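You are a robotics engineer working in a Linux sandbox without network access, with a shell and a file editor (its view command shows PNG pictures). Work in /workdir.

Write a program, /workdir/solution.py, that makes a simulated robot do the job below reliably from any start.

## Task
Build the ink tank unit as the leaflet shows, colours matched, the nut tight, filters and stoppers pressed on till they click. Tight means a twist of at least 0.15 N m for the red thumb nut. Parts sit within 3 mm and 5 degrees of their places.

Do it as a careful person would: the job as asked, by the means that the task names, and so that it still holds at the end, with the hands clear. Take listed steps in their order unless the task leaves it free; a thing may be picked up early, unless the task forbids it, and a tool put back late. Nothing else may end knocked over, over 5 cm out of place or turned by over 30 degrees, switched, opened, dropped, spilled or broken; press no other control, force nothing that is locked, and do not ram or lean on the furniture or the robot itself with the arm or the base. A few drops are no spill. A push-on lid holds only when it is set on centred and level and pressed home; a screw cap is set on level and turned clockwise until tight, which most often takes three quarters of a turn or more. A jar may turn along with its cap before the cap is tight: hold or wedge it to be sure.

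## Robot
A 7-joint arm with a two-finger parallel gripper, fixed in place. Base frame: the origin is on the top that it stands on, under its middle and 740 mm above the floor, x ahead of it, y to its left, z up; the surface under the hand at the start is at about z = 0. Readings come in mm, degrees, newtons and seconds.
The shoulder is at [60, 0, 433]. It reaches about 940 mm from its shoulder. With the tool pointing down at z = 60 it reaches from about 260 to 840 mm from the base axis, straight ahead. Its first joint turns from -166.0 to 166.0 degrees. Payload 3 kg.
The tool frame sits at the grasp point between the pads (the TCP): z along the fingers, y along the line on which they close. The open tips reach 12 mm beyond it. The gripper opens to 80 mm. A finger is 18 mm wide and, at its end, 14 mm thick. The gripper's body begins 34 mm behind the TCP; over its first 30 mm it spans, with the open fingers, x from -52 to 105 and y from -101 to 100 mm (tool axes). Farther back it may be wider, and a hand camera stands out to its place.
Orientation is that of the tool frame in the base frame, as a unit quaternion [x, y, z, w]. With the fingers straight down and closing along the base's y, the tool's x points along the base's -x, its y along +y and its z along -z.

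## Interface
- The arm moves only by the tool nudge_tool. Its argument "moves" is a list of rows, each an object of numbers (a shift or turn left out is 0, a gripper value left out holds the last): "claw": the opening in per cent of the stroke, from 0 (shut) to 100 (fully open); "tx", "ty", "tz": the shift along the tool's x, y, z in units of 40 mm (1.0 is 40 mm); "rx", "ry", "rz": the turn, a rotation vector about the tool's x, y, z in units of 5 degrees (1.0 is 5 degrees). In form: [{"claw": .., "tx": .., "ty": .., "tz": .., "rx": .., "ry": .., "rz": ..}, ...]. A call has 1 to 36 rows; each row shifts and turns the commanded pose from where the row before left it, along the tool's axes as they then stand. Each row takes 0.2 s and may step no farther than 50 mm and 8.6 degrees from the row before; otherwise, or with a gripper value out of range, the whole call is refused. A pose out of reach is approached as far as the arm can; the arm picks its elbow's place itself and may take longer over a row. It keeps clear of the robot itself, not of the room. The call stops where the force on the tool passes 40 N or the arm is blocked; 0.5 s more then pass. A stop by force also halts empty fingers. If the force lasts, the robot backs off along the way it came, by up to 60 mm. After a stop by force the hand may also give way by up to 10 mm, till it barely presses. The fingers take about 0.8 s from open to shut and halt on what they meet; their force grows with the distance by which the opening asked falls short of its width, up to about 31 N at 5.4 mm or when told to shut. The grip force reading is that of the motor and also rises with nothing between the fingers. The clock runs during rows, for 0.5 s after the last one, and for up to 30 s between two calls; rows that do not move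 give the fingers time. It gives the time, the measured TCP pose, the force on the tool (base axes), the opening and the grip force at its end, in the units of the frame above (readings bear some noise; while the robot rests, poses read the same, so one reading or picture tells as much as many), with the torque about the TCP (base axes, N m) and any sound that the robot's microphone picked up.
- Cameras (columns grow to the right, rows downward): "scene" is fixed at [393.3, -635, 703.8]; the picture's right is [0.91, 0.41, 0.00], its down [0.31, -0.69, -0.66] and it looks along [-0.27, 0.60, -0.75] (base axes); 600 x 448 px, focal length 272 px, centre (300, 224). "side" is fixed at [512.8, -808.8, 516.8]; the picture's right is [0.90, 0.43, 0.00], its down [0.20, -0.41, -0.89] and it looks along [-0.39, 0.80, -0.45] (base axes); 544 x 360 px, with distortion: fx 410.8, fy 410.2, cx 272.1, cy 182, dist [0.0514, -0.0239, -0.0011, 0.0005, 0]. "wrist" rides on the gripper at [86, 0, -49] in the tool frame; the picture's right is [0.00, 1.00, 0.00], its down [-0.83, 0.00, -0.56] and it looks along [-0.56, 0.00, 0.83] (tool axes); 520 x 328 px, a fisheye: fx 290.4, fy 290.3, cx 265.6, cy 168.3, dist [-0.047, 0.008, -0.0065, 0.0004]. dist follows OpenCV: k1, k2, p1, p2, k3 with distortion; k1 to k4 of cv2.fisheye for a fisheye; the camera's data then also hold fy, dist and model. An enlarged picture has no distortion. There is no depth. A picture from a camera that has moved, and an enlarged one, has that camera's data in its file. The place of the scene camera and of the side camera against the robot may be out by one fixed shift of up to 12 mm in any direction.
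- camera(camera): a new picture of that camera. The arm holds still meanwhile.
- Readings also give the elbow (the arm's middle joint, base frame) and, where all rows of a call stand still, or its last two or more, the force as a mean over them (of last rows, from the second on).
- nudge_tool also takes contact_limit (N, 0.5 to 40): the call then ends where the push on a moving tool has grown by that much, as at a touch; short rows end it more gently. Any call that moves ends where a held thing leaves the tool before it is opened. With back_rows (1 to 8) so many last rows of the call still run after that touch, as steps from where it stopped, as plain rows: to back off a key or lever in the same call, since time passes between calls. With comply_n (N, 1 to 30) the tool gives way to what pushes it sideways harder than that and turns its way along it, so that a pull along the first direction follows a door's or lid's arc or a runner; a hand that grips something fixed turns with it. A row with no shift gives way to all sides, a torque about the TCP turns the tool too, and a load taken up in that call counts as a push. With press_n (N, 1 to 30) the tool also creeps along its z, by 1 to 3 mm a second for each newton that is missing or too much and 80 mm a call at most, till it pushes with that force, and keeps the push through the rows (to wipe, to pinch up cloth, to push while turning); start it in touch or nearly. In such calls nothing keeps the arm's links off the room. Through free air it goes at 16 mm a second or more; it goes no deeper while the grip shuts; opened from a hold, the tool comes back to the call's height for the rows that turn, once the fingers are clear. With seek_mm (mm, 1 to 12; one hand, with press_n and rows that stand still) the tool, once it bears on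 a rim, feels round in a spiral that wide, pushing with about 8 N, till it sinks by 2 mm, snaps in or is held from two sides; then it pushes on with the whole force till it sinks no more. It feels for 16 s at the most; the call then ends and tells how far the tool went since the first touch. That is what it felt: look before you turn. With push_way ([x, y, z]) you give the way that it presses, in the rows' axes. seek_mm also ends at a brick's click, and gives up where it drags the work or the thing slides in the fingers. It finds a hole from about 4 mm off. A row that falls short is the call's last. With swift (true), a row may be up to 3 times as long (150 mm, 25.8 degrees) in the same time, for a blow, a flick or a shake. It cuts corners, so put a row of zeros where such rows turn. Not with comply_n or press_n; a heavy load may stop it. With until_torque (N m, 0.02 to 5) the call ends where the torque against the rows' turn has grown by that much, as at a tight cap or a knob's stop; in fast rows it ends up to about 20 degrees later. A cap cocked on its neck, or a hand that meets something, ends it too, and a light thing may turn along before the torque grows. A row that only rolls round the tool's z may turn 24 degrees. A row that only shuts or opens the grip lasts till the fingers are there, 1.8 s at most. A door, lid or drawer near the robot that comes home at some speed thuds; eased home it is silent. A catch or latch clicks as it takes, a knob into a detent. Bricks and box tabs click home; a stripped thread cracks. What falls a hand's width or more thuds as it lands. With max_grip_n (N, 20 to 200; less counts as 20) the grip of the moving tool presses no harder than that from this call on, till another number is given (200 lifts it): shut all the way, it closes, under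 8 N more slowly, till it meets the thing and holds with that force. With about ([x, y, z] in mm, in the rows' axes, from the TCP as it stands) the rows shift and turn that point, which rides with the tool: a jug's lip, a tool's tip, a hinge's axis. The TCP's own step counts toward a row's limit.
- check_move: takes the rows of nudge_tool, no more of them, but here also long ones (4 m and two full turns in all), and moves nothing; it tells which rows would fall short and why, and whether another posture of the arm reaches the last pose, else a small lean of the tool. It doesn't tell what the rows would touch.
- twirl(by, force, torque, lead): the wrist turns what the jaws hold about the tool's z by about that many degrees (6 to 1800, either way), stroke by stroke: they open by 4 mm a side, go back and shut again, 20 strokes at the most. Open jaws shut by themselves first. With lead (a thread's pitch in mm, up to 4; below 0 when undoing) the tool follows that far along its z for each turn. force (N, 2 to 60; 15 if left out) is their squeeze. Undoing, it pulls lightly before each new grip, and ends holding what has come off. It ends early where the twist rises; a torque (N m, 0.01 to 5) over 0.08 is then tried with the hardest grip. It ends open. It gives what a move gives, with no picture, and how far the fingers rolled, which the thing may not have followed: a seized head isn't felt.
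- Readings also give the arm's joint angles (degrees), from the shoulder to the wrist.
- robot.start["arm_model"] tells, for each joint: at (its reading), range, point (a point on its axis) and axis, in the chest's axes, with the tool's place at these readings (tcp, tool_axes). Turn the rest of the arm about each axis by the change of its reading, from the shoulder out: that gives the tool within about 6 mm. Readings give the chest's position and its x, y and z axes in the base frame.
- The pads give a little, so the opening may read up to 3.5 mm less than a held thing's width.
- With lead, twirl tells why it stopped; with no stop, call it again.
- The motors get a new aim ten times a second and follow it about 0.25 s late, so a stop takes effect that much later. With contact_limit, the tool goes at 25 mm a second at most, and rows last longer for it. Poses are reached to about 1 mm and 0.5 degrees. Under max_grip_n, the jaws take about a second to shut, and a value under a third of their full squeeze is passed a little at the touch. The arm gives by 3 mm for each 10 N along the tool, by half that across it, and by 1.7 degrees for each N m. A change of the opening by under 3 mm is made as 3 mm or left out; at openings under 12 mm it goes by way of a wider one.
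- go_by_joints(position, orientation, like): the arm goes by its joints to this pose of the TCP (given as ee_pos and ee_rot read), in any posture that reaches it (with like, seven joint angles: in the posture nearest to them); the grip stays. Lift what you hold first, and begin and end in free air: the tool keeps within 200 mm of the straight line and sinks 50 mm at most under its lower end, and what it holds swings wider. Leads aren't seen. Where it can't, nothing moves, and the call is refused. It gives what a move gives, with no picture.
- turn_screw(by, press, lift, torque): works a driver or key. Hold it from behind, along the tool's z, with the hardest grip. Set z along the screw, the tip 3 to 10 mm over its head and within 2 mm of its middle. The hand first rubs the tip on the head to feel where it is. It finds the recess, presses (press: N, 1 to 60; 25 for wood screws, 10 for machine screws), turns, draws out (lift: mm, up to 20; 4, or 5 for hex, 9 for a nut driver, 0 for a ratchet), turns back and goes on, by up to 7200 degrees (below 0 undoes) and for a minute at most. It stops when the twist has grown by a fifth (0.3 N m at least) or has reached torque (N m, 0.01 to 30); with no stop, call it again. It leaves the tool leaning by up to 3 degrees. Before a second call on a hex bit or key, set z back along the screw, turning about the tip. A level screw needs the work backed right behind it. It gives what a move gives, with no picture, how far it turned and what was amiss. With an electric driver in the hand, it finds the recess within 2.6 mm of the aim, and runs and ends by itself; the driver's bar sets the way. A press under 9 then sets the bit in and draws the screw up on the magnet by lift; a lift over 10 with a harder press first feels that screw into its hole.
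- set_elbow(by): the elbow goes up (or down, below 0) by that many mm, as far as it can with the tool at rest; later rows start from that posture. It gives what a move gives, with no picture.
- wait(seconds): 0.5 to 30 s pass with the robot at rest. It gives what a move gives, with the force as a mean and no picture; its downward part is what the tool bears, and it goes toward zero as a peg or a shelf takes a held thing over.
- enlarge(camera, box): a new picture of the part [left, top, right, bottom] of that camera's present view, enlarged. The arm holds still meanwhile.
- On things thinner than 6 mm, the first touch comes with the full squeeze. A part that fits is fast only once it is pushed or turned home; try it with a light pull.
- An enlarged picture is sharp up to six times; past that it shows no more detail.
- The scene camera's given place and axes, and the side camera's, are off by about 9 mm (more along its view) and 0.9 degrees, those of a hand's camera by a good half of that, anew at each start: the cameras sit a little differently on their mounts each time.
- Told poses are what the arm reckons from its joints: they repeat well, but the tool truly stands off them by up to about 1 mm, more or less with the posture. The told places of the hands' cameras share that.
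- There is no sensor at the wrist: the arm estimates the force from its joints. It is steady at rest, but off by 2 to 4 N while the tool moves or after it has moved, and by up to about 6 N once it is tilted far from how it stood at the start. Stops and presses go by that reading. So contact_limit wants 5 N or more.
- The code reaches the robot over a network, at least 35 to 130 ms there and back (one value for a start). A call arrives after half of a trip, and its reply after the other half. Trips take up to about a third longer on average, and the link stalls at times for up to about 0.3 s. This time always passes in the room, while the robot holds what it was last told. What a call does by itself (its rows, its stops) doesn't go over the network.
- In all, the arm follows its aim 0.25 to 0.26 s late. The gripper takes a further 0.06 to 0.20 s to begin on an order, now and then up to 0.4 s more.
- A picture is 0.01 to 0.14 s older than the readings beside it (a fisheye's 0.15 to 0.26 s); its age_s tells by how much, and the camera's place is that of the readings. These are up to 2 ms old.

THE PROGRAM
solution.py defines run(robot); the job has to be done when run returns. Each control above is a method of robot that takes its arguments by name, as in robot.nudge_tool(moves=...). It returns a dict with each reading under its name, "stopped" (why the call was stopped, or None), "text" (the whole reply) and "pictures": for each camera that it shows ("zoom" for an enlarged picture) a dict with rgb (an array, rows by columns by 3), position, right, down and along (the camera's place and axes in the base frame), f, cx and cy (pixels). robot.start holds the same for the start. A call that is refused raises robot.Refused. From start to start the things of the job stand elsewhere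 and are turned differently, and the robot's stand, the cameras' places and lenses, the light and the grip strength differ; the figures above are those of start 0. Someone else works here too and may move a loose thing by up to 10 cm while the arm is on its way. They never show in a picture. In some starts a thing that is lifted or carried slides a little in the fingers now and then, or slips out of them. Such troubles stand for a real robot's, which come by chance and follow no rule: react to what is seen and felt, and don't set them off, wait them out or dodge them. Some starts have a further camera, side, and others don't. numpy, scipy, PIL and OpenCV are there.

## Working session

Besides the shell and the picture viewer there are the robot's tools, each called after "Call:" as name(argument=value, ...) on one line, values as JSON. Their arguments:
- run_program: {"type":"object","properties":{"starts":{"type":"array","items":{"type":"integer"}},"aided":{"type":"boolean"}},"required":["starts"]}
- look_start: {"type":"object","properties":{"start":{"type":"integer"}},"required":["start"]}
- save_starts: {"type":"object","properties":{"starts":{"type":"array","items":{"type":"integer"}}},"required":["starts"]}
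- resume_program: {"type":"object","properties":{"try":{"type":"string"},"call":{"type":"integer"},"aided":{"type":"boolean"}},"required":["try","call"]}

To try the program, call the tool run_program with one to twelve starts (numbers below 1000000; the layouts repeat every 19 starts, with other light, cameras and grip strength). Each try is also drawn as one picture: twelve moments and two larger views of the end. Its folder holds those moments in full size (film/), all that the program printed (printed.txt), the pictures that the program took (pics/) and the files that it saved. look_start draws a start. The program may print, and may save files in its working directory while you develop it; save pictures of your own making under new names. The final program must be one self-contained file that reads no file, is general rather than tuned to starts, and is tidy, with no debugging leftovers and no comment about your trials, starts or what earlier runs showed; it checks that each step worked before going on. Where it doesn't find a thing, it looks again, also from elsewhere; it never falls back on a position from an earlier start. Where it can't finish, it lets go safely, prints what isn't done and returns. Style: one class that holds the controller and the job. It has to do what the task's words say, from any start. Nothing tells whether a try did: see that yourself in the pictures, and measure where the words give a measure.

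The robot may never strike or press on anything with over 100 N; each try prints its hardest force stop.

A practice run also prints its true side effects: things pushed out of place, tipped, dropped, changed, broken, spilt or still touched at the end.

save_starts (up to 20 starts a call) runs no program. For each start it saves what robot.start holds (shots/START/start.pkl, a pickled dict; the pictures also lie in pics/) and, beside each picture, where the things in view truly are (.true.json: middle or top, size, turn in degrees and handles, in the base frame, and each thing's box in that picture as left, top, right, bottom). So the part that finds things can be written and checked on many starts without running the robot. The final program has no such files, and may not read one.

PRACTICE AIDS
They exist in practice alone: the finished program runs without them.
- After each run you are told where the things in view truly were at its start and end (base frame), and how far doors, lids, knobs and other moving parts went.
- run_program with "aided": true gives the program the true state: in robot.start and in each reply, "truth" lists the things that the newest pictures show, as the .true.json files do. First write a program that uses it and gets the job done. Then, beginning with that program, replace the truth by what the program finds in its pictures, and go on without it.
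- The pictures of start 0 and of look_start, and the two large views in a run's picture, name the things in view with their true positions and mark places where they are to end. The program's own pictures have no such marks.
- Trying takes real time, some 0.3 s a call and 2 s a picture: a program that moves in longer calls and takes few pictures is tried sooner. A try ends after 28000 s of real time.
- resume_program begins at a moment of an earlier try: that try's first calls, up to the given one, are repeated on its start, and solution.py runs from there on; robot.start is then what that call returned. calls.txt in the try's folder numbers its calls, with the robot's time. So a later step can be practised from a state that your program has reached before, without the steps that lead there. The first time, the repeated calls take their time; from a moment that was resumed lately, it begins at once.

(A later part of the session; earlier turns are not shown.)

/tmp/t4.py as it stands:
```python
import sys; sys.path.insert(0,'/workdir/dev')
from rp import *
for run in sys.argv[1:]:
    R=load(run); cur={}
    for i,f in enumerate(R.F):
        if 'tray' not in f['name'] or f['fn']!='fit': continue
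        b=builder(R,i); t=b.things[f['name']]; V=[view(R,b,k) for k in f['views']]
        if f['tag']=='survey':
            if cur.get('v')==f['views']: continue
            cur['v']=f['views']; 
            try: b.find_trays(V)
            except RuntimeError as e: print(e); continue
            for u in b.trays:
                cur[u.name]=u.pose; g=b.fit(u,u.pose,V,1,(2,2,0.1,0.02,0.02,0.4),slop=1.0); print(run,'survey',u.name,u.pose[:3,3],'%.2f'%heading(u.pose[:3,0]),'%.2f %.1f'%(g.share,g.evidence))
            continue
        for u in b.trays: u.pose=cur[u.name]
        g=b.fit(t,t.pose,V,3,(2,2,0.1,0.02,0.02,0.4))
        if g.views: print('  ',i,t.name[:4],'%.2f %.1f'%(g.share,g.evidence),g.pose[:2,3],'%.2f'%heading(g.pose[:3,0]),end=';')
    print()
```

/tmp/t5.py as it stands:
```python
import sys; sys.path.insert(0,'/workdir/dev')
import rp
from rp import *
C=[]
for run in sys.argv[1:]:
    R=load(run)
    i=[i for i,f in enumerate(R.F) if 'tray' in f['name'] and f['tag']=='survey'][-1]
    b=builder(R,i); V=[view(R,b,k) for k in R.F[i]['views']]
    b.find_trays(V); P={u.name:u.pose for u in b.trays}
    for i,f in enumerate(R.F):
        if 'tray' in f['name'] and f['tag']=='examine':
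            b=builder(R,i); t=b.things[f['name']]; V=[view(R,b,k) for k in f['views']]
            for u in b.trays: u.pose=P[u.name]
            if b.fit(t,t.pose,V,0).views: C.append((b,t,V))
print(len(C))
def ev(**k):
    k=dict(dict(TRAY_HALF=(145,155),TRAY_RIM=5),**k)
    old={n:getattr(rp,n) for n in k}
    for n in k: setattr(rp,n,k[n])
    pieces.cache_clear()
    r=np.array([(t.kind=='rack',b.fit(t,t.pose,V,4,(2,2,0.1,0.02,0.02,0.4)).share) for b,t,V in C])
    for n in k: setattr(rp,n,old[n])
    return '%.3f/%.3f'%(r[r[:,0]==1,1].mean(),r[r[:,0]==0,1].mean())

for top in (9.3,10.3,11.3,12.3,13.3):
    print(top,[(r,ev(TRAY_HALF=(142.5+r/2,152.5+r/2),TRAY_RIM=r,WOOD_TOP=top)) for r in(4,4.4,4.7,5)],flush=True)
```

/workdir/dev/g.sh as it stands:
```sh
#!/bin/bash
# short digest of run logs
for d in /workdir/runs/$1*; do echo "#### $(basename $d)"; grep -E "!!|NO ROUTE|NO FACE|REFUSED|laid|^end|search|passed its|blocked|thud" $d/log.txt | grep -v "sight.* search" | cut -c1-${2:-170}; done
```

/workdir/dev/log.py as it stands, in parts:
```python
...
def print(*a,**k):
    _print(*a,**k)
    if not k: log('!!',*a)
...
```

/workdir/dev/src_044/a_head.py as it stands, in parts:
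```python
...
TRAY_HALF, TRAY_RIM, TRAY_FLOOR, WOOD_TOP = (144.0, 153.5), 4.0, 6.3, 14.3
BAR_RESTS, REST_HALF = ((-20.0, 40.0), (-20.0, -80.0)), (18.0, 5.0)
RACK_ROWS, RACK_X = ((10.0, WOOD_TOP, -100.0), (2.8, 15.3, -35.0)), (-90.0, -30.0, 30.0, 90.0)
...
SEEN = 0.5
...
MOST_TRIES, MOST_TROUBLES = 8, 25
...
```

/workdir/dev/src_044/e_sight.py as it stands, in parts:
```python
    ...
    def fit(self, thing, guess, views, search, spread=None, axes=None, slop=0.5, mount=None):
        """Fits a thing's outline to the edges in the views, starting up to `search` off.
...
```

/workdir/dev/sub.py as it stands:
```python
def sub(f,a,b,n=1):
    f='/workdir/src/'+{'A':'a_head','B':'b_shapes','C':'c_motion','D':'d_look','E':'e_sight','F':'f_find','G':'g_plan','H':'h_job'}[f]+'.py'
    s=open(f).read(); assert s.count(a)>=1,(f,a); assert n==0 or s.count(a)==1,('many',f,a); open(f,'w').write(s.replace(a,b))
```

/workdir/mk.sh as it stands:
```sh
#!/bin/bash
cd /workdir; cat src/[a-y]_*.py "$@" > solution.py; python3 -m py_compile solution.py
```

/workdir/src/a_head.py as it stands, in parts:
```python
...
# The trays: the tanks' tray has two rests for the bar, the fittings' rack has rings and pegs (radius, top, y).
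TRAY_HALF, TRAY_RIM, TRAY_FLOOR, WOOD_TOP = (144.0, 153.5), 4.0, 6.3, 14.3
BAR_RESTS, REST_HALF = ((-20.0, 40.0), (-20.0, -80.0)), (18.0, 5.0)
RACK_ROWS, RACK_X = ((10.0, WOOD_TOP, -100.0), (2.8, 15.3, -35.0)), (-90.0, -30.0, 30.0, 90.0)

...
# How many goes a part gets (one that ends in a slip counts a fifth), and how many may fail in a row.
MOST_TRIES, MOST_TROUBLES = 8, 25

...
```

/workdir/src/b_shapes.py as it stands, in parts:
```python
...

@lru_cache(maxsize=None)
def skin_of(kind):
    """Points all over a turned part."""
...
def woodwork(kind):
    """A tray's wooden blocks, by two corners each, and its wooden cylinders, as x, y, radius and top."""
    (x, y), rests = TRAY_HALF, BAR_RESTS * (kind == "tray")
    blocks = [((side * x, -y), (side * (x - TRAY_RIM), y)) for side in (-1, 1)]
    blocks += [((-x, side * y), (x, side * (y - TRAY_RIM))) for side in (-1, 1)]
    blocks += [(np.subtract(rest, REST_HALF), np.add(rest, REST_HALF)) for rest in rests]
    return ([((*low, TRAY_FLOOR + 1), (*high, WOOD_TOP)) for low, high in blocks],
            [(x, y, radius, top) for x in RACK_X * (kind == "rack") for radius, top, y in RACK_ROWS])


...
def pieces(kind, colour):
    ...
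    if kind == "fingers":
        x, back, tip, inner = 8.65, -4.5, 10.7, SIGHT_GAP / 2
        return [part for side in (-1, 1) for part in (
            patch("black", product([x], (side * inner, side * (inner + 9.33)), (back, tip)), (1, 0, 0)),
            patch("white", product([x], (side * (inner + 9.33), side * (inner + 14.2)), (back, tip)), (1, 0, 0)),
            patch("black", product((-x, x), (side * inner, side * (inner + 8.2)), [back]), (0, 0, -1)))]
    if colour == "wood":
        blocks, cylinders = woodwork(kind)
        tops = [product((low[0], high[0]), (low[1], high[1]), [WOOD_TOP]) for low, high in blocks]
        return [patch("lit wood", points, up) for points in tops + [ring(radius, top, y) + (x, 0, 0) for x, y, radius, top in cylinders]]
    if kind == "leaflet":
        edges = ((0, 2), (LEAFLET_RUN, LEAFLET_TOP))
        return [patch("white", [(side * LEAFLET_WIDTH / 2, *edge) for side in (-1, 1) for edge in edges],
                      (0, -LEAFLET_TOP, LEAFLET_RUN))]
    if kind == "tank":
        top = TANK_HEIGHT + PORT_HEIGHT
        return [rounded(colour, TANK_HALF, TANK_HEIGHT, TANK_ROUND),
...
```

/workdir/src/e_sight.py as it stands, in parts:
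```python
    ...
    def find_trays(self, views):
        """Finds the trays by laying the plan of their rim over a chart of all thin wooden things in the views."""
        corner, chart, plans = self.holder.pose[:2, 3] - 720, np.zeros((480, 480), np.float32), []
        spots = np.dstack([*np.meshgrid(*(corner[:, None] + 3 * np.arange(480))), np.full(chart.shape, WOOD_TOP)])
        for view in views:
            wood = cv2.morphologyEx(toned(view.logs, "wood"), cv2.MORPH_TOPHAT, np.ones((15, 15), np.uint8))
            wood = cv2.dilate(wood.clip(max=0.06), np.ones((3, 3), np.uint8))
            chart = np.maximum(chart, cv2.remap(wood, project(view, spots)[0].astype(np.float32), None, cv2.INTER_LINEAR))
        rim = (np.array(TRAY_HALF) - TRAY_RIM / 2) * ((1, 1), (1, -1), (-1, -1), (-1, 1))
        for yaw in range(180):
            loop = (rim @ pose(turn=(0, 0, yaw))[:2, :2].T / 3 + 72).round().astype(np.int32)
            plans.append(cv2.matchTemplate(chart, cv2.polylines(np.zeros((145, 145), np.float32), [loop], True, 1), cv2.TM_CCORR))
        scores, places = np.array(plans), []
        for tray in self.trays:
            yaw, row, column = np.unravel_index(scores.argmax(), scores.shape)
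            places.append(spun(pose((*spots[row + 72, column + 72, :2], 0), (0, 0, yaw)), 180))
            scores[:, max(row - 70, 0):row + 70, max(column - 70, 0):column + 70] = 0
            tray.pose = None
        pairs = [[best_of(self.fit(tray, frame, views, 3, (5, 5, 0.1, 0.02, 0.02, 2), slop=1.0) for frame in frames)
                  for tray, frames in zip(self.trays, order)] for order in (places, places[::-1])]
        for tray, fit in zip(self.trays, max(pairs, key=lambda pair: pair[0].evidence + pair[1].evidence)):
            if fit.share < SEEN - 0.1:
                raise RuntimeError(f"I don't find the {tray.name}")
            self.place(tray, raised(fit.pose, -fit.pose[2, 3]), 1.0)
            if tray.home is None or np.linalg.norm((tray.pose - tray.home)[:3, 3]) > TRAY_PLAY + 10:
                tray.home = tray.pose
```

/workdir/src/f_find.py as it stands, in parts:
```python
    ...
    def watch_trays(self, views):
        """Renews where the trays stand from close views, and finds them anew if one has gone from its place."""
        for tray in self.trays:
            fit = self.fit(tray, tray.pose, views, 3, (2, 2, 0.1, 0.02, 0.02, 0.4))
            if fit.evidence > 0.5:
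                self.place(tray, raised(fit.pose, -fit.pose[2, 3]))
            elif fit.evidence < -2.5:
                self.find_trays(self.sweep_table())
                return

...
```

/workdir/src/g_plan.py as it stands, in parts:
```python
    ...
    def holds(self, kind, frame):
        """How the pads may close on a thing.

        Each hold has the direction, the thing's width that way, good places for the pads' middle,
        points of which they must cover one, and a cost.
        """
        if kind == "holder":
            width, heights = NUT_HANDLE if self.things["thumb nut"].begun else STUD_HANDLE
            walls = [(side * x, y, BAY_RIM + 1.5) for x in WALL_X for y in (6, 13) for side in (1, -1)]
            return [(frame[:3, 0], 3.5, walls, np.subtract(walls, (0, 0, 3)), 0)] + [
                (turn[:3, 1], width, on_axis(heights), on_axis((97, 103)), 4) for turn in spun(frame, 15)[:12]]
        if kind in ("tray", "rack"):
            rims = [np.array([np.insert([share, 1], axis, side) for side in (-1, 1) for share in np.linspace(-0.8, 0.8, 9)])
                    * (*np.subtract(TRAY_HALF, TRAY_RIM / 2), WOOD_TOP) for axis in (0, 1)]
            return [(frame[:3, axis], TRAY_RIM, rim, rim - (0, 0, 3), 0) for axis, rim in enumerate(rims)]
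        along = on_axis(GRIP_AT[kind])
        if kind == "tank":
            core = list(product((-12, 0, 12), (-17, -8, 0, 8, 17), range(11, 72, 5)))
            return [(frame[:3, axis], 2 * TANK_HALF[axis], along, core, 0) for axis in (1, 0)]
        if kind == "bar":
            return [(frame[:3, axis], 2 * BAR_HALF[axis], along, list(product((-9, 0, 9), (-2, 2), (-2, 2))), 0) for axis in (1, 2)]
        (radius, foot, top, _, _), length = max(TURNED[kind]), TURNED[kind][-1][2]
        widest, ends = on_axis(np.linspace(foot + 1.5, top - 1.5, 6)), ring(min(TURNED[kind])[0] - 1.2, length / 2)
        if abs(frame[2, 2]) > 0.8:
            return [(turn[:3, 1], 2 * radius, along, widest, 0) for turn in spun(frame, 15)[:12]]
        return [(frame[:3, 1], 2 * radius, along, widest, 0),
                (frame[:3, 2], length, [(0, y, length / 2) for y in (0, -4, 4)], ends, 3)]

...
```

```bash
cd /workdir && cat > /tmp/e1.py <<'E'
import sys; sys.path.insert(0,'/workdir/dev')
from sub import sub
sub('A','TRAY_HALF, TRAY_RIM, TRAY_FLOOR, WOOD_TOP = (144.0, 153.5), 4.0, 6.3, 14.3','TRAY_HALF, TRAY_RIM, TRAY_FLOOR, RIM_TOP, WOOD_TOP = (144.8, 154.8), 4.6, 6.3, 10.3, 14.3')
s=open('/workdir/src/b_shapes.py').read()
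a=s.index('    blocks = [((side * x, -y)'); b=s.index('@lru_cache(maxsize=None)\ndef pieces')
sub('B',s[a:b],'''    blocks = [((side * x, -y, 0), (side * (x - TRAY_RIM), y, RIM_TOP)) for side in (-1, 1)]
    blocks += [((-x, side * y, 0), (x, side * (y - TRAY_RIM), RIM_TOP)) for side in (-1, 1)]
    blocks += [((*np.subtract(rest, REST_HALF), 0), (*np.add(rest, REST_HALF), WOOD_TOP)) for rest in rests]
    return blocks, [(x, y, radius, top) for x in RACK_X * (kind == "rack") for radius, top, y in RACK_ROWS]


''')
sub('B','(low[1], high[1]), [WOOD_TOP])','(low[1], high[1]), [high[2]])')
sub('E','np.full(chart.shape, WOOD_TOP)','np.full(chart.shape, RIM_TOP)')
E
python3 /tmp/e1.py; python3 - <<'E'
s=open('/tmp/t5.py').read()
s=s[:s.index("for top in")].replace("k=dict(dict(TRAY_HALF=(145,155),TRAY_RIM=5),**k)","")+'''
print('x',[(x,ev(TRAY_HALF=(x,154.8))) for x in(143.8,144.8,145.8)])
print('y',[(y,ev(TRAY_HALF=(144.8,y))) for y in(153.8,154.8,155.8)])
print('ringtop',[(r,ev(RACK_ROWS=((10.,r,-100.),(2.8,15.3,-35.)))) for r in(12.3,13.3,14.3,15.3)],flush=True)
print('ringr',[(r,ev(RACK_ROWS=((r,14.3,-100.),(2.8,15.3,-35.)))) for r in(9,9.5,9.8,10.3)],flush=True)
print('pegtop',[(r,ev(RACK_ROWS=((10.,14.3,-100.),(2.8,r,-35.)))) for r in(12.3,13.3,14.3,16.3)],flush=True)
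print('pegr',[(r,ev(RACK_ROWS=((10.,14.3,-100.),(r,15.3,-35.)))) for r in(2.2,2.5,3.1)],flush=True)
'''
open('/tmp/t5.py','w').write(s)
E
(python3 /tmp/t5.py 044_start12 044_start1 > /tmp/o0 & python3 /tmp/t5.py 044_start3 044_start4 > /tmp/o1; wait; cat /tmp/o0 /tmp/o1)
```

```text
42
x [(143.8, '0.824/0.885'), (144.8, '0.816/0.900'), (145.8, '0.807/0.866')]
y [(153.8, '0.805/0.869'), (154.8, '0.816/0.900'), (155.8, '0.799/0.866')]
ringtop [(12.3, '0.795/0.900'), (13.3, '0.810/0.900'), (14.3, '0.816/0.900'), (15.3, '0.800/0.900')]
ringr [(9, '0.734/0.900'), (9.5, '0.762/0.900'), (9.8, '0.793/0.900'), (10.3, '0.780/0.900')]
pegtop [(12.3, '0.836/0.900'), (13.3, '0.826/0.900'), (14.3, '0.818/0.900'), (16.3, '0.812/0.900')]
pegr [(2.2, '0.818/0.900'), (2.5, '0.818/0.900'), (3.1, '0.807/0.900')]
29
x [(143.8, '0.775/0.890'), (144.8, '0.781/0.897'), (145.8, '0.765/0.863')]
y [(153.8, '0.770/0.878'), (154.8, '0.781/0.897'), (155.8, '0.750/0.877')]
ringtop [(12.3, '0.754/0.897'), (13.3, '0.767/0.897'), (14.3, '0.781/0.897'), (15.3, '0.758/0.897')]
ringr [(9, '0.671/0.897'), (9.5, '0.715/0.897'), (9.8, '0.758/0.897'), (10.3, '0.732/0.897')]
pegtop [(12.3, '0.819/0.897'), (13.3, '0.799/0.897'), (14.3, '0.779/0.897'), (16.3, '0.775/0.897')]
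pegr [(2.2, '0.780/0.897'), (2.5, '0.780/0.897'), (3.1, '0.760/0.897')]
```

```bash
cd /workdir && cat > /tmp/e1.py <<'E'
import sys; sys.path.insert(0,'/workdir/dev')
from sub import sub
sub('A','(2.8, 15.3, -35.0)','(2.5, 12.3, -35.0)')
sub('G','''* (*np.subtract(TRAY_HALF, TRAY_RIM / 2), WOOD_TOP) for axis in (0, 1)]
            return [(frame[:3, axis], TRAY_RIM, rim, rim - (0, 0, 3), 0)''','''* (*np.subtract(TRAY_HALF, TRAY_RIM / 2), RIM_TOP + 1) for axis in (0, 1)]
            return [(frame[:3, axis], TRAY_RIM, rim, rim, 0)''')
sub('F','''views, 3, (2, 2, 0.1, 0.02, 0.02, 0.4))
            if fit.evidence > 0.5:''','''views, 5, (2, 2, 0.1, 0.02, 0.02, 0.3))
            if fit.share > SEEN + 0.1:''')
sub('A','MOST_TRIES, MOST_TROUBLES = 8, 25','MOST_TRIES, MOST_TROUBLES = 12, 25')
E
python3 /tmp/e1.py; sed -i 's/g=b.fit(t,t.pose,V,3,(2,2,0.1,0.02,0.02,0.4))/g=b.fit(t,t.pose,V,5,(2,2,0.1,0.02,0.02,0.3))/' /tmp/t4.py
(python3 /tmp/t4.py 044_start12 044_start10 044_start15 > /tmp/o0 & python3 /tmp/t4.py 044_start3 044_start11 043_start14 > /tmp/o1; wait; cat /tmp/o0 /tmp/o1)
```

```text
044_start12 survey fittings tray [743.7 311.6   0. ] -0.90 0.92 21.8
044_start12 survey tank tray [159.7 306.3   0. ] 0.02 0.87 16.1
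   41 fitt 0.94 5.6 [743.7 310.7] -0.90;   45 fitt 0.82 5.4 [744.  311.1] -0.90;   50 tank 0.91 8.3 [160.2 306.7] -0.01;   72 tank 0.90 9.1 [160.2 306.3] -0.01;   93 tank 0.91 8.1 [160.2 306.4] -0.03;   113 tank 0.89 5.5 [160.4 306.1] 0.04;   132 tank 0.86 10.2 [160.6 306.7] 0.06;   150 fitt 0.57 0.9 [743.9 312.2] -0.72;   183 fitt 0.90 4.2 [744.3 311.6] -0.79;   200 fitt 0.92 4.4 [744.7 311.6] -0.86;   243 fitt 0.90 5.4 [744.1 311.2] -0.94;   251 fitt 0.89 5.0 [743.7 310.8] -0.87;   259 fitt 0.84 5.8 [745.3 311.4] -0.68;   273 fitt 0.80 5.1 [746.5 311.7] -0.79;   296 fitt 0.87 4.2 [743.7 311.5] -0.80;   306 fitt 0.89 5.1 [746.4 311.5] -0.74;   314 fitt 0.89 4.0 [746.8 311.6] -0.77;   331 fitt 0.81 3.2 [747.4 314.1] -0.97;
044_start10 survey fittings tray [301.1 -65.5   0. ] -92.43 0.87 19.7
044_start10 survey tank tray [305.9 539.3   0. ] -90.14 0.89 17.6
   38 fitt 0.93 5.2 [301.4 -65.9] -92.44;   39 tank 0.84 2.1 [305.8 537.8] -90.19;   46 fitt 0.86 7.0 [301.4 -65.4] -92.49;   50 fitt 0.97 8.8 [301.1 -65.9] -92.50;   55 tank 0.80 6.6 [305.8 538.9] -90.16;   85 fitt 0.74 1.3 [301.1 -65. ] -92.43;   107 tank 0.90 7.4 [306.4 538.7] -90.20;   115 tank 0.89 7.5 [306.1 539.2] -90.15;   141 tank 0.91 8.5 [305.6 539. ] -90.16;   161 tank 0.83 6.2 [306.3 539.4] -90.20;   189 tank 0.89 12.2 [305.8 539.2] -90.19;   235 fitt 0.86 4.7 [302.8 -65.2] -92.39;   242 fitt 0.47 0.3 [301.2 -63.2] -92.37;   285 tank 0.83 2.6 [306.2 538.9] -90.27;   294 fitt 0.69 2.8 [301.9 -66.1] -92.30;   312 fitt 0.83 6.4 [298.3 -62.1] -92.52;   329 fitt 0.90 7.9 [298.4 -62.8] -92.51;   343 fitt 0.96 9.2 [297.8 -62.4] -92.51;   349 fitt 0.77 3.8 [297.9 -63.8] -92.44;   353 fitt 0.11 -5.4 [297.9 -63.4] -92.37;   361 fitt 0.00 -3.8 [301.1 -65.2] -92.44;   368 fitt 0.01 -4.3 [301.1 -65.9] -92.46;   392 tank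 0.89 3.1 [302.2 538.3] -90.18;   399 tank 0.68 0.9 [305.8 538. ] -90.13;   409 tank 0.86 4.1 [304.1 536.5] -90.28;
044_start15 survey fittings tray [ 306.1 -239.7    0. ] -89.93 0.91 20.6
044_start15 survey tank tray [305.1 339.8   0. ] -89.92 0.84 18.0
   31 fitt 0.83 4.3 [ 306.1 -240.1] -90.00;   39 fitt 0.94 5.4 [ 306.1 -239.4] -89.86;   47 fitt 0.74 4.4 [ 306. -240.] -89.93;   52 tank 0.82 5.3 [305.6 339.9] -89.89;   72 fitt 0.90 6.2 [ 305.8 -240.4] -89.88;   93 tank 0.90 7.8 [305.5 339.9] -89.89;   113 tank 0.95 7.8 [305.2 339.7] -89.87;   141 tank 0.91 12.1 [305.2 339.2] -89.89;   159 fitt 0.73 2.2 [ 304.3 -239.7] -89.88;   178 fitt 0.95 5.6 [ 306.1 -240.2] -89.93;   188 fitt 0.95 5.5 [ 306.1 -240.2] -89.91;   199 fitt 0.81 2.9 [ 305.3 -239.7] -90.07;   242 fitt 0.95 5.4 [ 306.1 -239.9] -89.88;   261 fitt 0.76 2.2 [ 305.6 -240.5] -90.01;   291 fitt 0.74 3.0 [ 304.9 -239.2] -89.85;   301 fitt 0.79 5.4 [ 306.  -239.9] -89.87;   318 fitt 0.91 8.2 [ 306.1 -239.9] -89.94;   325 fitt 0.88 4.0 [ 305.6 -239.7] -89.95;
044_start3 survey fittings tray [ 305.1 -139.1    0. ] -90.03 0.89 20.8
044_start3 survey tank tray [304.9 439.4   0. ] -90.02 0.85 17.5
   31 fitt 0.92 5.5 [ 305.3 -139.1] -90.01;   39 fitt 0.92 5.3 [ 305.1 -140. ] -89.99;   48 tank 0.88 6.9 [306.  439.5] -90.04;   78 tank 0.91 9.6 [305.4 439.9] -90.00;   108 tank 0.92 8.9 [305.7 439.9] -89.99;   114 tank 0.91 8.5 [305.8 439.7] -90.03;   132 fitt 0.88 3.5 [ 305.2 -139.7] -90.01;   152 tank 0.89 12.0 [305.2 438.7] -90.02;   199 fitt 0.94 5.3 [ 305.1 -139.1] -90.00;   226 fitt 0.84 4.4 [ 305.1 -140.1] -89.98;   236 fitt 0.86 4.8 [ 307.6 -139.8] -90.01;   243 fitt 0.91 5.2 [ 305.6 -139.8] -90.00;   260 fitt 0.84 4.5 [ 305.6 -139.9] -90.02;   290 fitt 0.89 7.7 [ 305.7 -139.6] -90.04;   304 fitt 0.76 1.6 [ 304.7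 -140.1] -90.01;   318 fitt 0.74 3.8 [ 304.2 -141.1] -90.42;
044_start11 survey fittings tray [ 306.1 -139.6    0. ] -89.92 0.87 19.9
044_start11 survey tank tray [305.8 440.5   0. ] -89.90 0.80 15.7
   32 tank 0.85 7.0 [306.3 440.3] -89.88;   55 fitt 0.93 5.1 [ 306.1 -140.7] -89.87;   63 fitt 0.92 4.9 [ 306.3 -139.6] -89.90;   67 fitt 0.87 6.9 [ 306.6 -140.4] -89.91;   71 fitt 0.97 8.9 [ 306.1 -140.1] -89.93;   80 tank 0.91 7.8 [306.4 440.3] -89.87;   109 fitt 0.80 1.8 [ 306.1 -139.5] -89.93;   131 tank 0.91 7.7 [306.2 440.6] -89.84;   151 tank 0.92 9.6 [306.4 440.4] -89.83;   179 tank 0.92 12.1 [306.4 439.5] -89.84;   226 fitt 0.94 5.4 [ 306.1 -140.8] -89.82;   233 fitt 0.93 4.6 [ 309.1 -144.1] -89.87;   260 fitt 0.91 4.7 [ 309.7 -139.6] -89.81;   277 fitt 0.88 7.0 [ 309.7 -143.5] -89.90;   287 fitt 0.96 8.7 [ 309.2 -142.9] -89.85;   301 fitt 0.82 3.0 [ 308.7 -143.6] -89.79;   308 fitt 0.85 4.4 [ 309.2 -143.7] -89.87;   318 fitt 0.62 1.0 [ 308.5 -139.6] -89.96;   328 fitt 0.83 4.4 [ 308.7 -143.8] -89.88;
043_start14 survey fittings tray [ 669.1 -239.5    0. ] -34.86 0.92 19.6
043_start14 survey tank tray [259.1 172.9   0. ] -45.04 0.86 16.6
   31 fitt 0.62 0.7 [ 669.9 -239.4] -34.90;   36 tank 0.88 8.8 [258.4 173. ] -45.08;   57 fitt 0.84 4.2 [ 670.5 -239.1] -34.86;   58 tank 0.88 2.8 [259.4 172.6] -45.02;   79 tank 0.90 8.5 [259.  173.2] -45.07;   108 tank 0.91 6.2 [259.2 172.6] -45.08;   127 tank 0.85 10.2 [259.6 173.7] -45.06;   154 fitt 0.65 1.8 [ 669.1 -239.6] -34.96;   173 fitt 0.68 1.5 [ 669.7 -237.9] -34.83;   183 fitt 0.93 5.1 [ 669.5 -239.8] -34.86;   211 fitt 0.80 2.3 [ 670.2 -239.2] -34.89;   228 fitt 0.84 4.8 [ 670.1 -239.5] -34.89;   245 fitt 0.75 2.3 [ 670.3 -239.8] -34.87;   268 fitt 0.88 7.3 [ 670.6 -239.8] -34.89;   276 fitt 0.85 3.2 [ 669.4 -239.1] -34.88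;   299 fitt 0.88 7.5 [ 670.4 -239.4] -34.92;   329 fitt 0.82 2.8 [ 669.3 -239.3] -34.91;
```

```bash
cd /workdir && python3 - <<'E'
import sys; sys.path.insert(0,'/workdir/dev')
from sub import sub
sub('E','if fit.share < SEEN - 0.1:\n                raise RuntimeError(f"I don\'t find the {tray.name}")','if fit.share < SEEN:\n                raise RuntimeError(f"I don\'t find the {tray.name}")')
E
./mk.sh dev/log.py
```

```text
(no output)
```

Call:
run_program(starts=[8,39,31,38,44,32,35,48], aided=true)

```text
start 8: the program ran to its end; ended at 1432 s after 762 calls; force stops 0; side effects: none; picture: runs/045_start8/film.png
truly, at the start (base frame, mm): ink tank holder middle [266.0, 50.0, 53.0], turned -90.0 degrees; cyan ink tank middle [269.0, 240.0, 48.0], turned -90.0 degrees; magenta ink tank middle [411.0, -32.0, 42.0], turned -129.0 degrees; yellow ink tank middle [195.0, 240.0, 48.0], turned -90.0 degrees; black ink tank middle [397.0, 101.0, 42.0], turned 127.0 degrees; clamp bar middle [286.0, 360.0, 19.0], turned 0.0 degrees; cyan stopper middle [241.0, -250.0, 14.0], turned 42.0 degrees; cyan air filter middle [298.0, -218.0, 14.0], turned -81.0 degrees; magenta stopper middle [79.0, -407.0, 8.0], turned 91.0 degrees; magenta air filter middle [363.0, -355.0, 15.0], turned 53.0 degrees; yellow stopper middle [139.0, -215.0, 8.0], turned -103.0 degrees; yellow air filter middle [362.0, 29.0, 9.0], turned -18.0 degrees; black stopper middle [15.0, -313.0, 8.0], turned -53.0 degrees; black air filter middle [399.0, -232.0, 15.0], turned -54.0 degrees; red thumb nut middle [320.0, -307.0, 14.0], turned -122.0 degrees; ink unit leaflet middle [586.0, 50.0, 133.0], turned -90.0 degrees
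truly, at the end (base frame, mm): ink tank holder middle [266.0, 50.0, 53.0], turned -90.0 degrees; cyan ink tank middle [266.0, 128.0, 51.0], turned -89.0 degrees; magenta ink tank middle [266.0, 83.0, 51.0], turned -90.0 degrees; yellow ink tank middle [266.0, 18.0, 51.0], turned -90.0 degrees; black ink tank middle [265.0, -27.0, 51.0], turned -90.0 degrees; clamp bar middle [265.0, 51.0, 90.0], turned 90.0 degrees; cyan stopper middle [250.0, 128.0, 96.0], turned -22.0 degrees; cyan air filter middle [282.0, 128.0, 97.0], turned 12.0 degrees; magenta stopper middle [250.0, 82.0, 96.0], turned -38.0 degrees; magenta air filter middle [282.0, 83.0, 97.0], turned -134.0 degrees; yellow stopper middle [250.0, 18.0, 96.0], turned 178.0 degrees; yellow air filter middle [282.0, 18.0, 97.0], turned 2.0 degrees; black stopper middle [249.0, -27.0, 96.0], turned -177.0 degrees; black air filter middle [281.0, -27.0, 97.0], turned 11.0 degrees; red thumb nut middle [266.0, 50.0, 102.0], turned -159.0 degrees; ink unit leaflet middle [586.0, 50.0, 133.0], turned -90.0 degrees
The ink tank unit is built.

start 39: the program ran to its end; ended at 1229 s after 650 calls; force stops 0; side effects: none; picture: runs/045_start39/film.png
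truly, at the start (base frame, mm): ink tank holder middle [500.0, 216.0, 53.0], turned 0.0 degrees; cyan ink tank middle [310.0, 219.0, 48.0], turned 0.0 degrees; magenta ink tank middle [287.0, 294.0, 48.0], turned -70.0 degrees; yellow ink tank middle [248.0, 191.0, 48.0], turned -162.0 degrees; black ink tank middle [478.0, 319.0, 42.0], turned 170.0 degrees; clamp bar middle [190.0, 236.0, 19.0], turned 90.0 degrees; cyan stopper middle [785.0, 27.0, 8.0], turned -115.0 degrees; cyan air filter middle [814.0, 286.0, 15.0], turned 82.0 degrees; magenta stopper middle [716.0, -9.0, 8.0], turned 46.0 degrees; magenta air filter middle [799.0, 361.0, 15.0], turned 14.0 degrees; yellow stopper middle [723.0, 197.0, 14.0], turned -159.0 degrees; yellow air filter middle [691.0, 312.0, 15.0], turned -110.0 degrees; black stopper middle [702.0, 38.0, 8.0], turned -112.0 degrees; black air filter middle [832.0, 322.0, 15.0], turned 61.0 degrees; red thumb nut middle [792.0, 222.0, 14.0], turned -178.0 degrees; ink unit leaflet middle [500.0, 536.0, 133.0], turned 0.0 degrees
truly, at the end (base frame, mm): ink tank holder middle [499.0, 216.0, 53.0], turned 0.0 degrees; cyan ink tank middle [421.0, 216.0, 51.0], turned 0.0 degrees; magenta ink tank middle [468.0, 216.0, 51.0], turned 0.0 degrees; yellow ink tank middle [532.0, 216.0, 51.0], turned 0.0 degrees; black ink tank middle [577.0, 216.0, 51.0], turned 0.0 degrees; clamp bar middle [500.0, 216.0, 90.0], turned 0.0 degrees; cyan stopper middle [421.0, 200.0, 96.0], turned 104.0 degrees; cyan air filter middle [421.0, 232.0, 97.0], turned 78.0 degrees; magenta stopper middle [468.0, 200.0, 96.0], turned -110.0 degrees; magenta air filter middle [468.0, 232.0, 97.0], turned 89.0 degrees; yellow stopper middle [532.0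, 200.0, 96.0], turned -58.0 degrees; yellow air filter middle [532.0, 232.0, 97.0], turned 91.0 degrees; black stopper middle [577.0, 200.0, 96.0], turned -101.0 degrees; black air filter middle [577.0, 232.0, 97.0], turned 56.0 degrees; red thumb nut middle [499.0, 216.0, 102.0], turned -101.0 degrees; ink tank tray middle [210.0, 256.0, 7.0], turned 0.0 degrees
The ink tank unit is built.

start 31: the program ran to its end; ended at 1331 s after 732 calls; force stops 0; side effects: none; picture: runs/045_start31/film.png
truly, at the start (base frame, mm): ink tank holder middle [450.0, 266.0, 53.0], turned 0.0 degrees; cyan ink tank middle [260.0, 269.0, 48.0], turned 0.0 degrees; magenta ink tank middle [246.0, 392.0, 48.0], turned -28.0 degrees; yellow ink tank middle [260.0, 195.0, 48.0], turned 0.0 degrees; black ink tank middle [386.0, 401.0, 42.0], turned 14.0 degrees; clamp bar middle [140.0, 286.0, 19.0], turned 90.0 degrees; cyan stopper middle [798.0, 142.0, 8.0], turned -53.0 degrees; cyan air filter middle [718.0, 299.0, 14.0], turned -88.0 degrees; magenta stopper middle [862.0, 237.0, 14.0], turned -1.0 degrees; magenta air filter middle [806.0, 359.0, 14.0], turned 12.0 degrees; yellow stopper middle [705.0, 231.0, 14.0], turned 72.0 degrees; yellow air filter middle [491.0, 356.0, 9.0], turned -153.0 degrees; black stopper middle [746.0, 122.0, 8.0], turned -3.0 degrees; black air filter middle [690.0, 394.0, 14.0], turned -60.0 degrees; red thumb nut middle [833.0, 313.0, 14.0], turned 68.0 degrees
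truly, at the end (base frame, mm): ink tank holder middle [450.0, 265.0, 53.0], turned 0.0 degrees; cyan ink tank middle [372.0, 265.0, 51.0], turned 0.0 degrees; magenta ink tank middle [418.0, 266.0, 51.0], turned 0.0 degrees; yellow ink tank middle [482.0, 265.0, 51.0], turned -1.0 degrees; black ink tank middle [528.0, 264.0, 52.0], turned 0.0 degrees; clamp bar middle [449.0, 265.0, 90.0], turned 179.0 degrees; cyan stopper middle [372.0, 249.0, 96.0], turned 78.0 degrees; cyan air filter middle [372.0, 281.0, 98.0], turned 78.0 degrees; magenta stopper middle [418.0, 250.0, 96.0], turned -134.0 degrees; magenta air filter middle [418.0, 282.0, 98.0], turned 59.0 degrees; yellow stopper middle [481.0, 249.0, 96.0], turned -99.0 degrees; yellow air filter middle [482.0, 281.0, 98.0], turned 105.0 degrees; black stopper middle [528.0, 248.0, 96.0], turned -71.0 degrees; black air filter middle [528.0, 280.0, 98.0], turned 70.0 degrees; red thumb nut middle [450.0, 265.0, 102.0], turned 171.0 degrees
Trouble with the thumb nut: the thumb nut is no longer where it was.
The ink tank unit is built.

start 38: the program ran to its end; ended at 1542 s after 810 calls; force stops 0; side effects: none; picture: runs/045_start38/film.png
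truly, at the start (base frame, mm): ink tank holder middle [266.0, 50.0, 53.0], turned -90.0 degrees; cyan ink tank middle [269.0, 240.0, 48.0], turned -90.0 degrees; magenta ink tank middle [359.0, 147.0, 42.0], turned -34.0 degrees; yellow ink tank middle [195.0, 240.0, 48.0], turned -90.0 degrees; black ink tank middle [365.0, 27.0, 42.0], turned -120.0 degrees; clamp bar middle [286.0, 360.0, 19.0], turned 0.0 degrees; cyan stopper middle [122.0, -309.0, 8.0], turned 23.0 degrees; cyan air filter middle [396.0, -314.0, 14.0], turned -83.0 degrees; magenta stopper middle [41.0, -248.0, 8.0], turned -74.0 degrees; magenta air filter middle [331.0, -328.0, 14.0], turned -118.0 degrees; yellow stopper middle [103.0, -172.0, 8.0], turned 0.0 degrees; yellow air filter middle [356.0, -160.0, 14.0], turned -18.0 degrees; black stopper middle [218.0, -410.0, 8.0], turned 26.0 degrees; black air filter middle [416.0, -236.0, 14.0], turned -157.0 degrees; red thumb nut middle [333.0, -306.0, 14.0], turned 105.0 degrees; ink unit leaflet middle [586.0, 50.0, 133.0], turned -90.0 degrees
truly, at the end (base frame, mm): ink tank holder middle [266.0, 50.0, 53.0], turned -90.0 degrees; cyan ink tank middle [267.0, 128.0, 51.0], turned -90.0 degrees; magenta ink tank middle [267.0, 81.0, 51.0], turned -90.0 degrees; yellow ink tank middle [266.0, 17.0, 51.0], turned -90.0 degrees; black ink tank middle [266.0, -29.0, 51.0], turned -90.0 degrees; clamp bar middle [267.0, 49.0, 90.0], turned -91.0 degrees; cyan stopper middle [251.0, 128.0, 96.0], turned 148.0 degrees; cyan air filter middle [283.0, 128.0, 97.0], turned -47.0 degrees; magenta stopper middle [251.0, 81.0, 96.0], turned 104.0 degrees; magenta air filter middle [283.0, 82.0, 97.0], turned -3.0 degrees; yellow stopper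 middle [250.0, 17.0, 96.0], turned 57.0 degrees; yellow air filter middle [282.0, 17.0, 97.0], turned -31.0 degrees; black stopper middle [250.0, -29.0, 96.0], turned 0.0 degrees; black air filter middle [282.0, -29.0, 97.0], turned 11.0 degrees; red thumb nut middle [266.0, 50.0, 102.0], turned 152.0 degrees; ink unit leaflet middle [586.0, 50.0, 133.0], turned -90.0 degrees
Trouble with the cyan filter: the cyan filter is no longer where it was.
The ink tank unit is built.

start 44: the program ran to its end; ended at 1566 s after 868 calls; force stops 0; side effects: none; picture: runs/045_start44/film.png
truly, at the start (base frame, mm): ink tank holder middle [266.0, 50.0, 53.0], turned -90.0 degrees; cyan ink tank middle [247.0, 296.0, 48.0], turned 81.0 degrees; magenta ink tank middle [415.0, 69.0, 42.0], turned -126.0 degrees; yellow ink tank middle [195.0, 240.0, 48.0], turned -90.0 degrees; black ink tank middle [371.0, 142.0, 42.0], turned 99.0 degrees; clamp bar middle [286.0, 360.0, 19.0], turned 0.0 degrees; cyan stopper middle [232.0, -395.0, 9.0], turned -91.0 degrees; cyan air filter middle [379.0, -259.0, 15.0], turned -39.0 degrees; magenta stopper middle [58.0, -204.0, 8.0], turned -102.0 degrees; magenta air filter middle [366.0, -300.0, 15.0], turned 5.0 degrees; yellow stopper middle [1.0, -199.0, 8.0], turned -149.0 degrees; yellow air filter middle [407.0, -19.0, 9.0], turned -98.0 degrees; black stopper middle [174.0, -320.0, 14.0], turned -78.0 degrees; black air filter middle [319.0, -288.0, 15.0], turned 143.0 degrees; red thumb nut middle [382.0, -218.0, 14.0], turned 23.0 degrees; ink fittings tray middle [306.0, -240.0, 8.0], turned -90.0 degrees
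truly, at the end (base frame, mm): ink tank holder middle [266.0, 49.0, 53.0], turned -90.0 degrees; cyan ink tank middle [265.0, 127.0, 51.0], turned -90.0 degrees; magenta ink tank middle [266.0, 81.0, 51.0], turned -90.0 degrees; yellow ink tank middle [266.0, 17.0, 51.0], turned -90.0 degrees; black ink tank middle [266.0, -29.0, 52.0], turned -89.0 degrees; clamp bar middle [265.0, 50.0, 90.0], turned 90.0 degrees; cyan stopper middle [249.0, 127.0, 96.0], turned 37.0 degrees; cyan air filter middle [281.0, 127.0, 98.0], turned -50.0 degrees; magenta stopper middle [250.0, 81.0, 96.0], turned -45.0 degrees; magenta air filter middle [282.0, 81.0, 98.0], turned 1.0 degrees; yellow stopper middle [250.0, 17.0, 96.0], turned 120.0 degrees; yellow air filter middle [282.0, 17.0, 98.0], turned -41.0 degrees; black stopper middle [250.0, -29.0, 96.0], turned 12.0 degrees; black air filter middle [282.0, -29.0, 98.0], turned 10.0 degrees; red thumb nut middle [266.0, 49.0, 102.0], turned -123.0 degrees; ink unit leaflet middle [582.0, 30.0, 133.0], turned -91.0 degrees
Trouble with the yellow tank: stopped in row 5: the held thing left the tool.
The ink tank unit is built.

start 32: the program ran to its end; ended at 1559 s after 828 calls; force stops 0; side effects: none; picture: runs/045_start32/film.png
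truly, at the start (base frame, mm): ink tank holder middle [266.0, 50.0, 53.0], turned -90.0 degrees; cyan ink tank middle [107.0, 308.0, 42.0], turned -20.0 degrees; magenta ink tank middle [370.0, 99.0, 42.0], turned 15.0 degrees; yellow ink tank middle [240.0, 306.0, 48.0], turned 158.0 degrees; black ink tank middle [443.0, -1.0, 42.0], turned 141.0 degrees; clamp bar middle [286.0, 360.0, 19.0], turned 0.0 degrees; cyan stopper middle [188.0, -341.0, 14.0], turned -86.0 degrees; cyan air filter middle [325.0, -188.0, 14.0], turned 149.0 degrees; magenta stopper middle [244.0, -187.0, 14.0], turned -35.0 degrees; magenta air filter middle [400.0, -182.0, 14.0], turned -90.0 degrees; yellow stopper middle [61.0, -235.0, 8.0], turned -109.0 degrees; yellow air filter middle [358.0, 37.0, 9.0], turned 39.0 degrees; black stopper middle [164.0, -171.0, 14.0], turned -147.0 degrees; black air filter middle [349.0, -237.0, 14.0], turned -69.0 degrees; red thumb nut middle [389.0, -259.0, 14.0], turned 126.0 degrees; ink unit leaflet middle [586.0, 50.0, 133.0], turned -90.0 degrees
truly, at the end (base frame, mm): ink tank holder middle [266.0, 51.0, 53.0], turned -90.0 degrees; cyan ink tank middle [266.0, 130.0, 51.0], turned -90.0 degrees; magenta ink tank middle [266.0, 84.0, 51.0], turned -90.0 degrees; yellow ink tank middle [266.0, 20.0, 51.0], turned -90.0 degrees; black ink tank middle [266.0, -27.0, 51.0], turned -89.0 degrees; clamp bar middle [266.0, 52.0, 90.0], turned 90.0 degrees; cyan stopper middle [250.0, 130.0, 96.0], turned 102.0 degrees; cyan air filter middle [282.0, 130.0, 98.0], turned -10.0 degrees; magenta stopper middle [250.0, 84.0, 96.0], turned -133.0 degrees; magenta air filter middle [282.0, 84.0, 98.0], turned 21.0 degrees; yellow stopper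 middle [250.0, 20.0, 96.0], turned 44.0 degrees; yellow air filter middle [282.0, 20.0, 98.0], turned -22.0 degrees; black stopper middle [250.0, -27.0, 96.0], turned 11.0 degrees; black air filter middle [282.0, -26.0, 98.0], turned -12.0 degrees; red thumb nut middle [266.0, 51.0, 102.0], turned -115.0 degrees; ink unit leaflet middle [586.0, 50.0, 133.0], turned -90.0 degrees
The ink tank unit is built.

start 35: the program ran to its end; ended at 1279 s after 707 calls; force stops 0; side effects: none; picture: runs/045_start35/film.png
truly, at the start (base frame, mm): ink tank holder middle [450.0, 266.0, 53.0], turned 0.0 degrees; cyan ink tank middle [260.0, 269.0, 48.0], turned 0.0 degrees; magenta ink tank middle [237.0, 380.0, 48.0], turned -48.0 degrees; yellow ink tank middle [260.0, 195.0, 48.0], turned 0.0 degrees; black ink tank middle [412.0, 401.0, 42.0], turned 107.0 degrees; clamp bar middle [140.0, 286.0, 19.0], turned 90.0 degrees; cyan stopper middle [862.0, 252.0, 14.0], turned -110.0 degrees; cyan air filter middle [813.0, 339.0, 15.0], turned -51.0 degrees; magenta stopper middle [754.0, 94.0, 8.0], turned 101.0 degrees; magenta air filter middle [713.0, 319.0, 15.0], turned -52.0 degrees; yellow stopper middle [702.0, 149.0, 15.0], turned 165.0 degrees; yellow air filter middle [620.0, 422.0, 15.0], turned -85.0 degrees; black stopper middle [791.0, 181.0, 14.0], turned -78.0 degrees; black air filter middle [777.0, 323.0, 15.0], turned 112.0 degrees; red thumb nut middle [726.0, 424.0, 14.0], turned 8.0 degrees
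truly, at the end (base frame, mm): ink tank holder middle [449.0, 264.0, 53.0], turned 0.0 degrees; cyan ink tank middle [371.0, 265.0, 51.0], turned 0.0 degrees; magenta ink tank middle [417.0, 265.0, 51.0], turned 0.0 degrees; yellow ink tank middle [481.0, 265.0, 51.0], turned 0.0 degrees; black ink tank middle [527.0, 264.0, 51.0], turned -1.0 degrees; clamp bar middle [449.0, 265.0, 90.0], turned 180.0 degrees; cyan stopper middle [371.0, 249.0, 96.0], turned -32.0 degrees; cyan air filter middle [371.0, 281.0, 97.0], turned 128.0 degrees; magenta stopper middle [417.0, 249.0, 96.0], turned -100.0 degrees; magenta air filter middle [417.0, 281.0, 97.0], turned 112.0 degrees; yellow stopper middle [481.0, 249.0, 96.0], turned -81.0 degrees; yellow air filter middle [481.0, 281.0, 97.0], turned 92.0 degrees; black stopper middle [527.0, 248.0, 96.0], turned -46.0 degrees; black air filter middle [527.0, 280.0, 97.0], turned 24.0 degrees; red thumb nut middle [449.0, 264.0, 102.0], turned 137.0 degrees
The ink tank unit is built.

start 48: the program ran to its end; ended at 1914 s after 1041 calls; force stops 0; side effects: none; picture: runs/045_start48/film.png
truly, at the start (base frame, mm): ink tank holder middle [266.0, 250.0, 53.0], turned -90.0 degrees; cyan ink tank middle [269.0, 440.0, 48.0], turned -90.0 degrees; magenta ink tank middle [387.0, 238.0, 42.0], turned 72.0 degrees; yellow ink tank middle [195.0, 440.0, 48.0], turned -90.0 degrees; black ink tank middle [343.0, 440.0, 48.0], turned -90.0 degrees; clamp bar middle [286.0, 560.0, 19.0], turned 0.0 degrees; cyan stopper middle [226.0, -132.0, 14.0], turned 170.0 degrees; cyan air filter middle [306.0, -191.0, 15.0], turned -128.0 degrees; magenta stopper middle [234.0, -3.0, 14.0], turned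 -145.0 degrees; magenta air filter middle [317.0, -152.0, 14.0], turned 71.0 degrees; yellow stopper middle [169.0, 11.0, 14.0], turned -57.0 degrees; yellow air filter middle [388.0, 310.0, 9.0], turned -95.0 degrees; black stopper middle [229.0, -196.0, 15.0], turned 91.0 degrees; black air filter middle [264.0, -134.0, 15.0], turned 92.0 degrees; red thumb nut middle [338.0, -51.0, 14.0], turned -118.0 degrees; ink unit leaflet middle [586.0, 250.0, 133.0], turned -90.0 degrees
truly, at the end (base frame, mm): ink tank holder middle [266.0, 248.0, 53.0], turned -90.0 degrees; cyan ink tank middle [266.0, 326.0, 51.0], turned -90.0 degrees; magenta ink tank middle [266.0, 280.0, 51.0], turned -90.0 degrees; yellow ink tank middle [266.0, 216.0, 51.0], turned -90.0 degrees; black ink tank middle [265.0, 171.0, 51.0], turned -90.0 degrees; clamp bar middle [266.0, 248.0, 90.0], turned -90.0 degrees; cyan stopper middle [250.0, 326.0, 96.0], turned -154.0 degrees; cyan air filter middle [282.0, 326.0, 97.0], turned 4.0 degrees; magenta stopper middle [250.0, 280.0, 96.0], turned 149.0 degrees; magenta air filter middle [282.0, 280.0, 97.0], turned 17.0 degrees; yellow stopper middle [250.0, 216.0, 96.0], turned 151.0 degrees; yellow air filter middle [282.0, 216.0, 97.0], turned 1.0 degrees; black stopper middle [249.0, 171.0, 96.0], turned 22.0 degrees; black air filter middle [281.0, 171.0, 97.0], turned -34.0 degrees; red thumb nut middle [266.0, 248.0, 102.0], turned -16.0 degrees; ink unit leaflet middle [586.0, 250.0, 133.0], turned -90.0 degrees
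Trouble with the magenta filter: the held thing left the tool.
Trouble with the black stopper: the black stopper can't be set in as it is held.
The ink tank unit is built.
```

```bash
cd /workdir && cp -r src dev/src_045 && dev/g.sh 045 && grep -E "leaflet" runs/045_start44/log.txt | head; grep -E "^==|!!|take[0-9]|laid|SLIDE|shifts|NO " runs/045_start44/log.txt | cut -c1-170 | head -30; ls runs/045_start44
```

```text
#### 045_start31
!! Trouble with the thumb nut: the thumb nut is no longer where it was.
  laid
  laid
  laid
  laid
  laid
  laid
!! The ink tank unit is built.
end t 1331 cpu 215 calls 732
#### 045_start32
   #189 go_by_joints REFUSED it found no way there; nothing moved
   #229 go_by_joints REFUSED it found no way there; nothing moved
  laid
  laid
  laid
  laid
  laid
  laid
  laid
  laid
!! The ink tank unit is built.
end t 1559 cpu 234 calls 826
#### 045_start35
  laid
  laid
  laid
  laid
  laid
  laid
  laid
!! The ink tank unit is built.
end t 1279 cpu 228 calls 707
#### 045_start38
   #151 go_by_joints REFUSED it found no way there; nothing moved
   #188 go_by_joints REFUSED it found no way there; nothing moved
!! Trouble with the cyan filter: the cyan filter is no longer where it was.
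  laid
  laid
  laid
  laid
  laid
  laid
!! The ink tank unit is built.
end t 1542 cpu 311 calls 808
#### 045_start39
  laid
  laid
  laid
  laid
!! The ink tank unit is built.
end t 1230 cpu 209 calls 650
#### 045_start44
   #148 go_by_joints REFUSED it found no way there; nothing moved
   #187 go_by_joints REFUSED it found no way there; nothing moved
!! Trouble with the yellow tank: stopped in row 5: the held thing left the tool.
  laid
  laid
  laid
  laid
  laid
  laid
  laid
  laid
   #810 go_by_joints REFUSED it found no way there; nothing moved
!! The ink tank unit is built.
end t 1566 cpu 250 calls 865
#### 045_start48
   #85 go_by_joints REFUSED it found no way there; nothing moved
   #86 go_by_joints REFUSED it found no way there; nothing moved
   #87 go_by_joints REFUSED it found no way there; nothing moved
   #88 go_by_joints REFUSED it found no way there; nothing moved
   #88 go_by_joints REFUSED it found no way there; nothing moved
   #88 go_by_joints REFUSED it found no way there; nothing moved
   #89 go_by_joints REFUSED it found no way there; nothing moved
   #89 go_by_joints REFUSED it found no way there; nothing moved
  NO ROUTE [  41.9  -20.7  -20.8  157.4   -6.    28.9 -193.5] [-19.7 -24.5 -22.2 154.3  17.9  64.3  51. ]
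  laid
  laid
!! Trouble with the magenta filter: the held thing left the tool.
  laid
  laid
  laid
  laid
  laid
  laid
!! Trouble with the black stopper: the black stopper can't be set in as it is held.
  laid
  laid
!! The ink tank unit is built.
end t 1914 cpu 479 calls 1033
#### 045_start8
   #168 go_by_joints REFUSED it found no way there; nothing moved
  laid
  laid
  laid
  laid
  laid
  laid
   #739 go_by_joints REFUSED it found no way there; nothing moved
!! The ink tank unit is built.
end t 1432 cpu 230 calls 760
  sight2 get_bearings leaflet ['0.83/4.1', '0.27/-1.9', '0.15/-2.4'] [488.6  34.2  -0.4] axis [ 0. -0.  1.]  7.5s
== cyan tank call 126 t 234 cpu 131
  take60 cost 3.4 w 50 tool z [-0.04, -0.24, -0.97] at [247.7 296.8  75.5] part in hand [-16.   -0.   67.3] 0.3s
== magenta tank call 162 t 293 cpu 139
  take90 cost 3.5 w 50 tool z [-0.14, -0.2, -0.97] at [415.5  68.7  69.5] part in hand [-16.    0.   67.3] 0.3s
== yellow tank call 199 t 348 cpu 147
  take119 cost 4.9 w 50 tool z [-0.0, -0.24, -0.97] at [195.1 240.8  80.5] part in hand [-17.2  -0.   72.2] 0.2s
!! Trouble with the yellow tank: stopped in row 5: the held thing left the tool.
== yellow tank call 225 t 388 cpu 152
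  take126 cost 4.9 w 50 tool z [0.0, -0.24, -0.97] at [196.3 240.6  80.5] part in hand [-17.2  -0.   72.2] 0.2s
== black tank call 264 t 446 cpu 160
  take145 cost 4.2 w 50 tool z [0.04, -0.24, -0.97] at [371.7 142.5  69.5] part in hand [-16.   -0.   67.3] 0.3s
== clamp bar call 297 t 498 cpu 168
  take173 cost 2.9 w 13 tool z [-0.0, -0.0, -1.0] at [286.5 359.5  22.9] part in hand [ 0.  -0.   4.3] 0.3s
== thumb nut call 329 t 547 cpu 173
  take192 cost 2.9 w 25 tool z [0.0, 0.0, -1.0] at [ 382.2 -218.5   20.9] part in hand [-0.  -0.  14.6] 0.2s
== cyan filter call 375 t 784 cpu 177
  take211 None 0.1s
  take212 cost 17.5 w 17 tool z [0.34, -0.28, -0.9] at [ 375.9 -258.8   21.7] part in hand [-10.8   0.   13. ] 4.3s
  laid
== cyan filter call 403 t 829 cpu 184
  take218 cost 4.7 w 17 tool z [-0.65, 0.24, -0.72] at [ 348.9 -195.4   26.7] part in hand [-12.5   0.   16.2] 1.8s
== magenta filter call 435 t 878 cpu 189
  take241 cost 10.3 w 17 tool z [0.61, 0.05, -0.79] at [ 362.5 -302.4   22. ] part in hand [ 8.2  0.  15.5] 0.2s
== yellow filter call 470 t 937 cpu 192
  take251 None 0.1s
  take252 cost 6.7 w 25 tool z [-0.24, 0.03, -0.97] at [408.6 -19.1  14.9] part in hand [ -0.7 -12.5   6.1] 2.2s
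  laid
== yellow filter call 494 t 974 cpu 197
  take258 cost 5.0 w 17 tool z [-0.58, 0.21, -0.79] at [ 353.  -188.7   22. ] part in hand [ 8.2 -0.  15.5] 0.3s
== black filter call 535 t 1039 cpu 202
calls.txt
film
film.png
fits.pkl
log.txt
pics
printed.txt
solution.py
```

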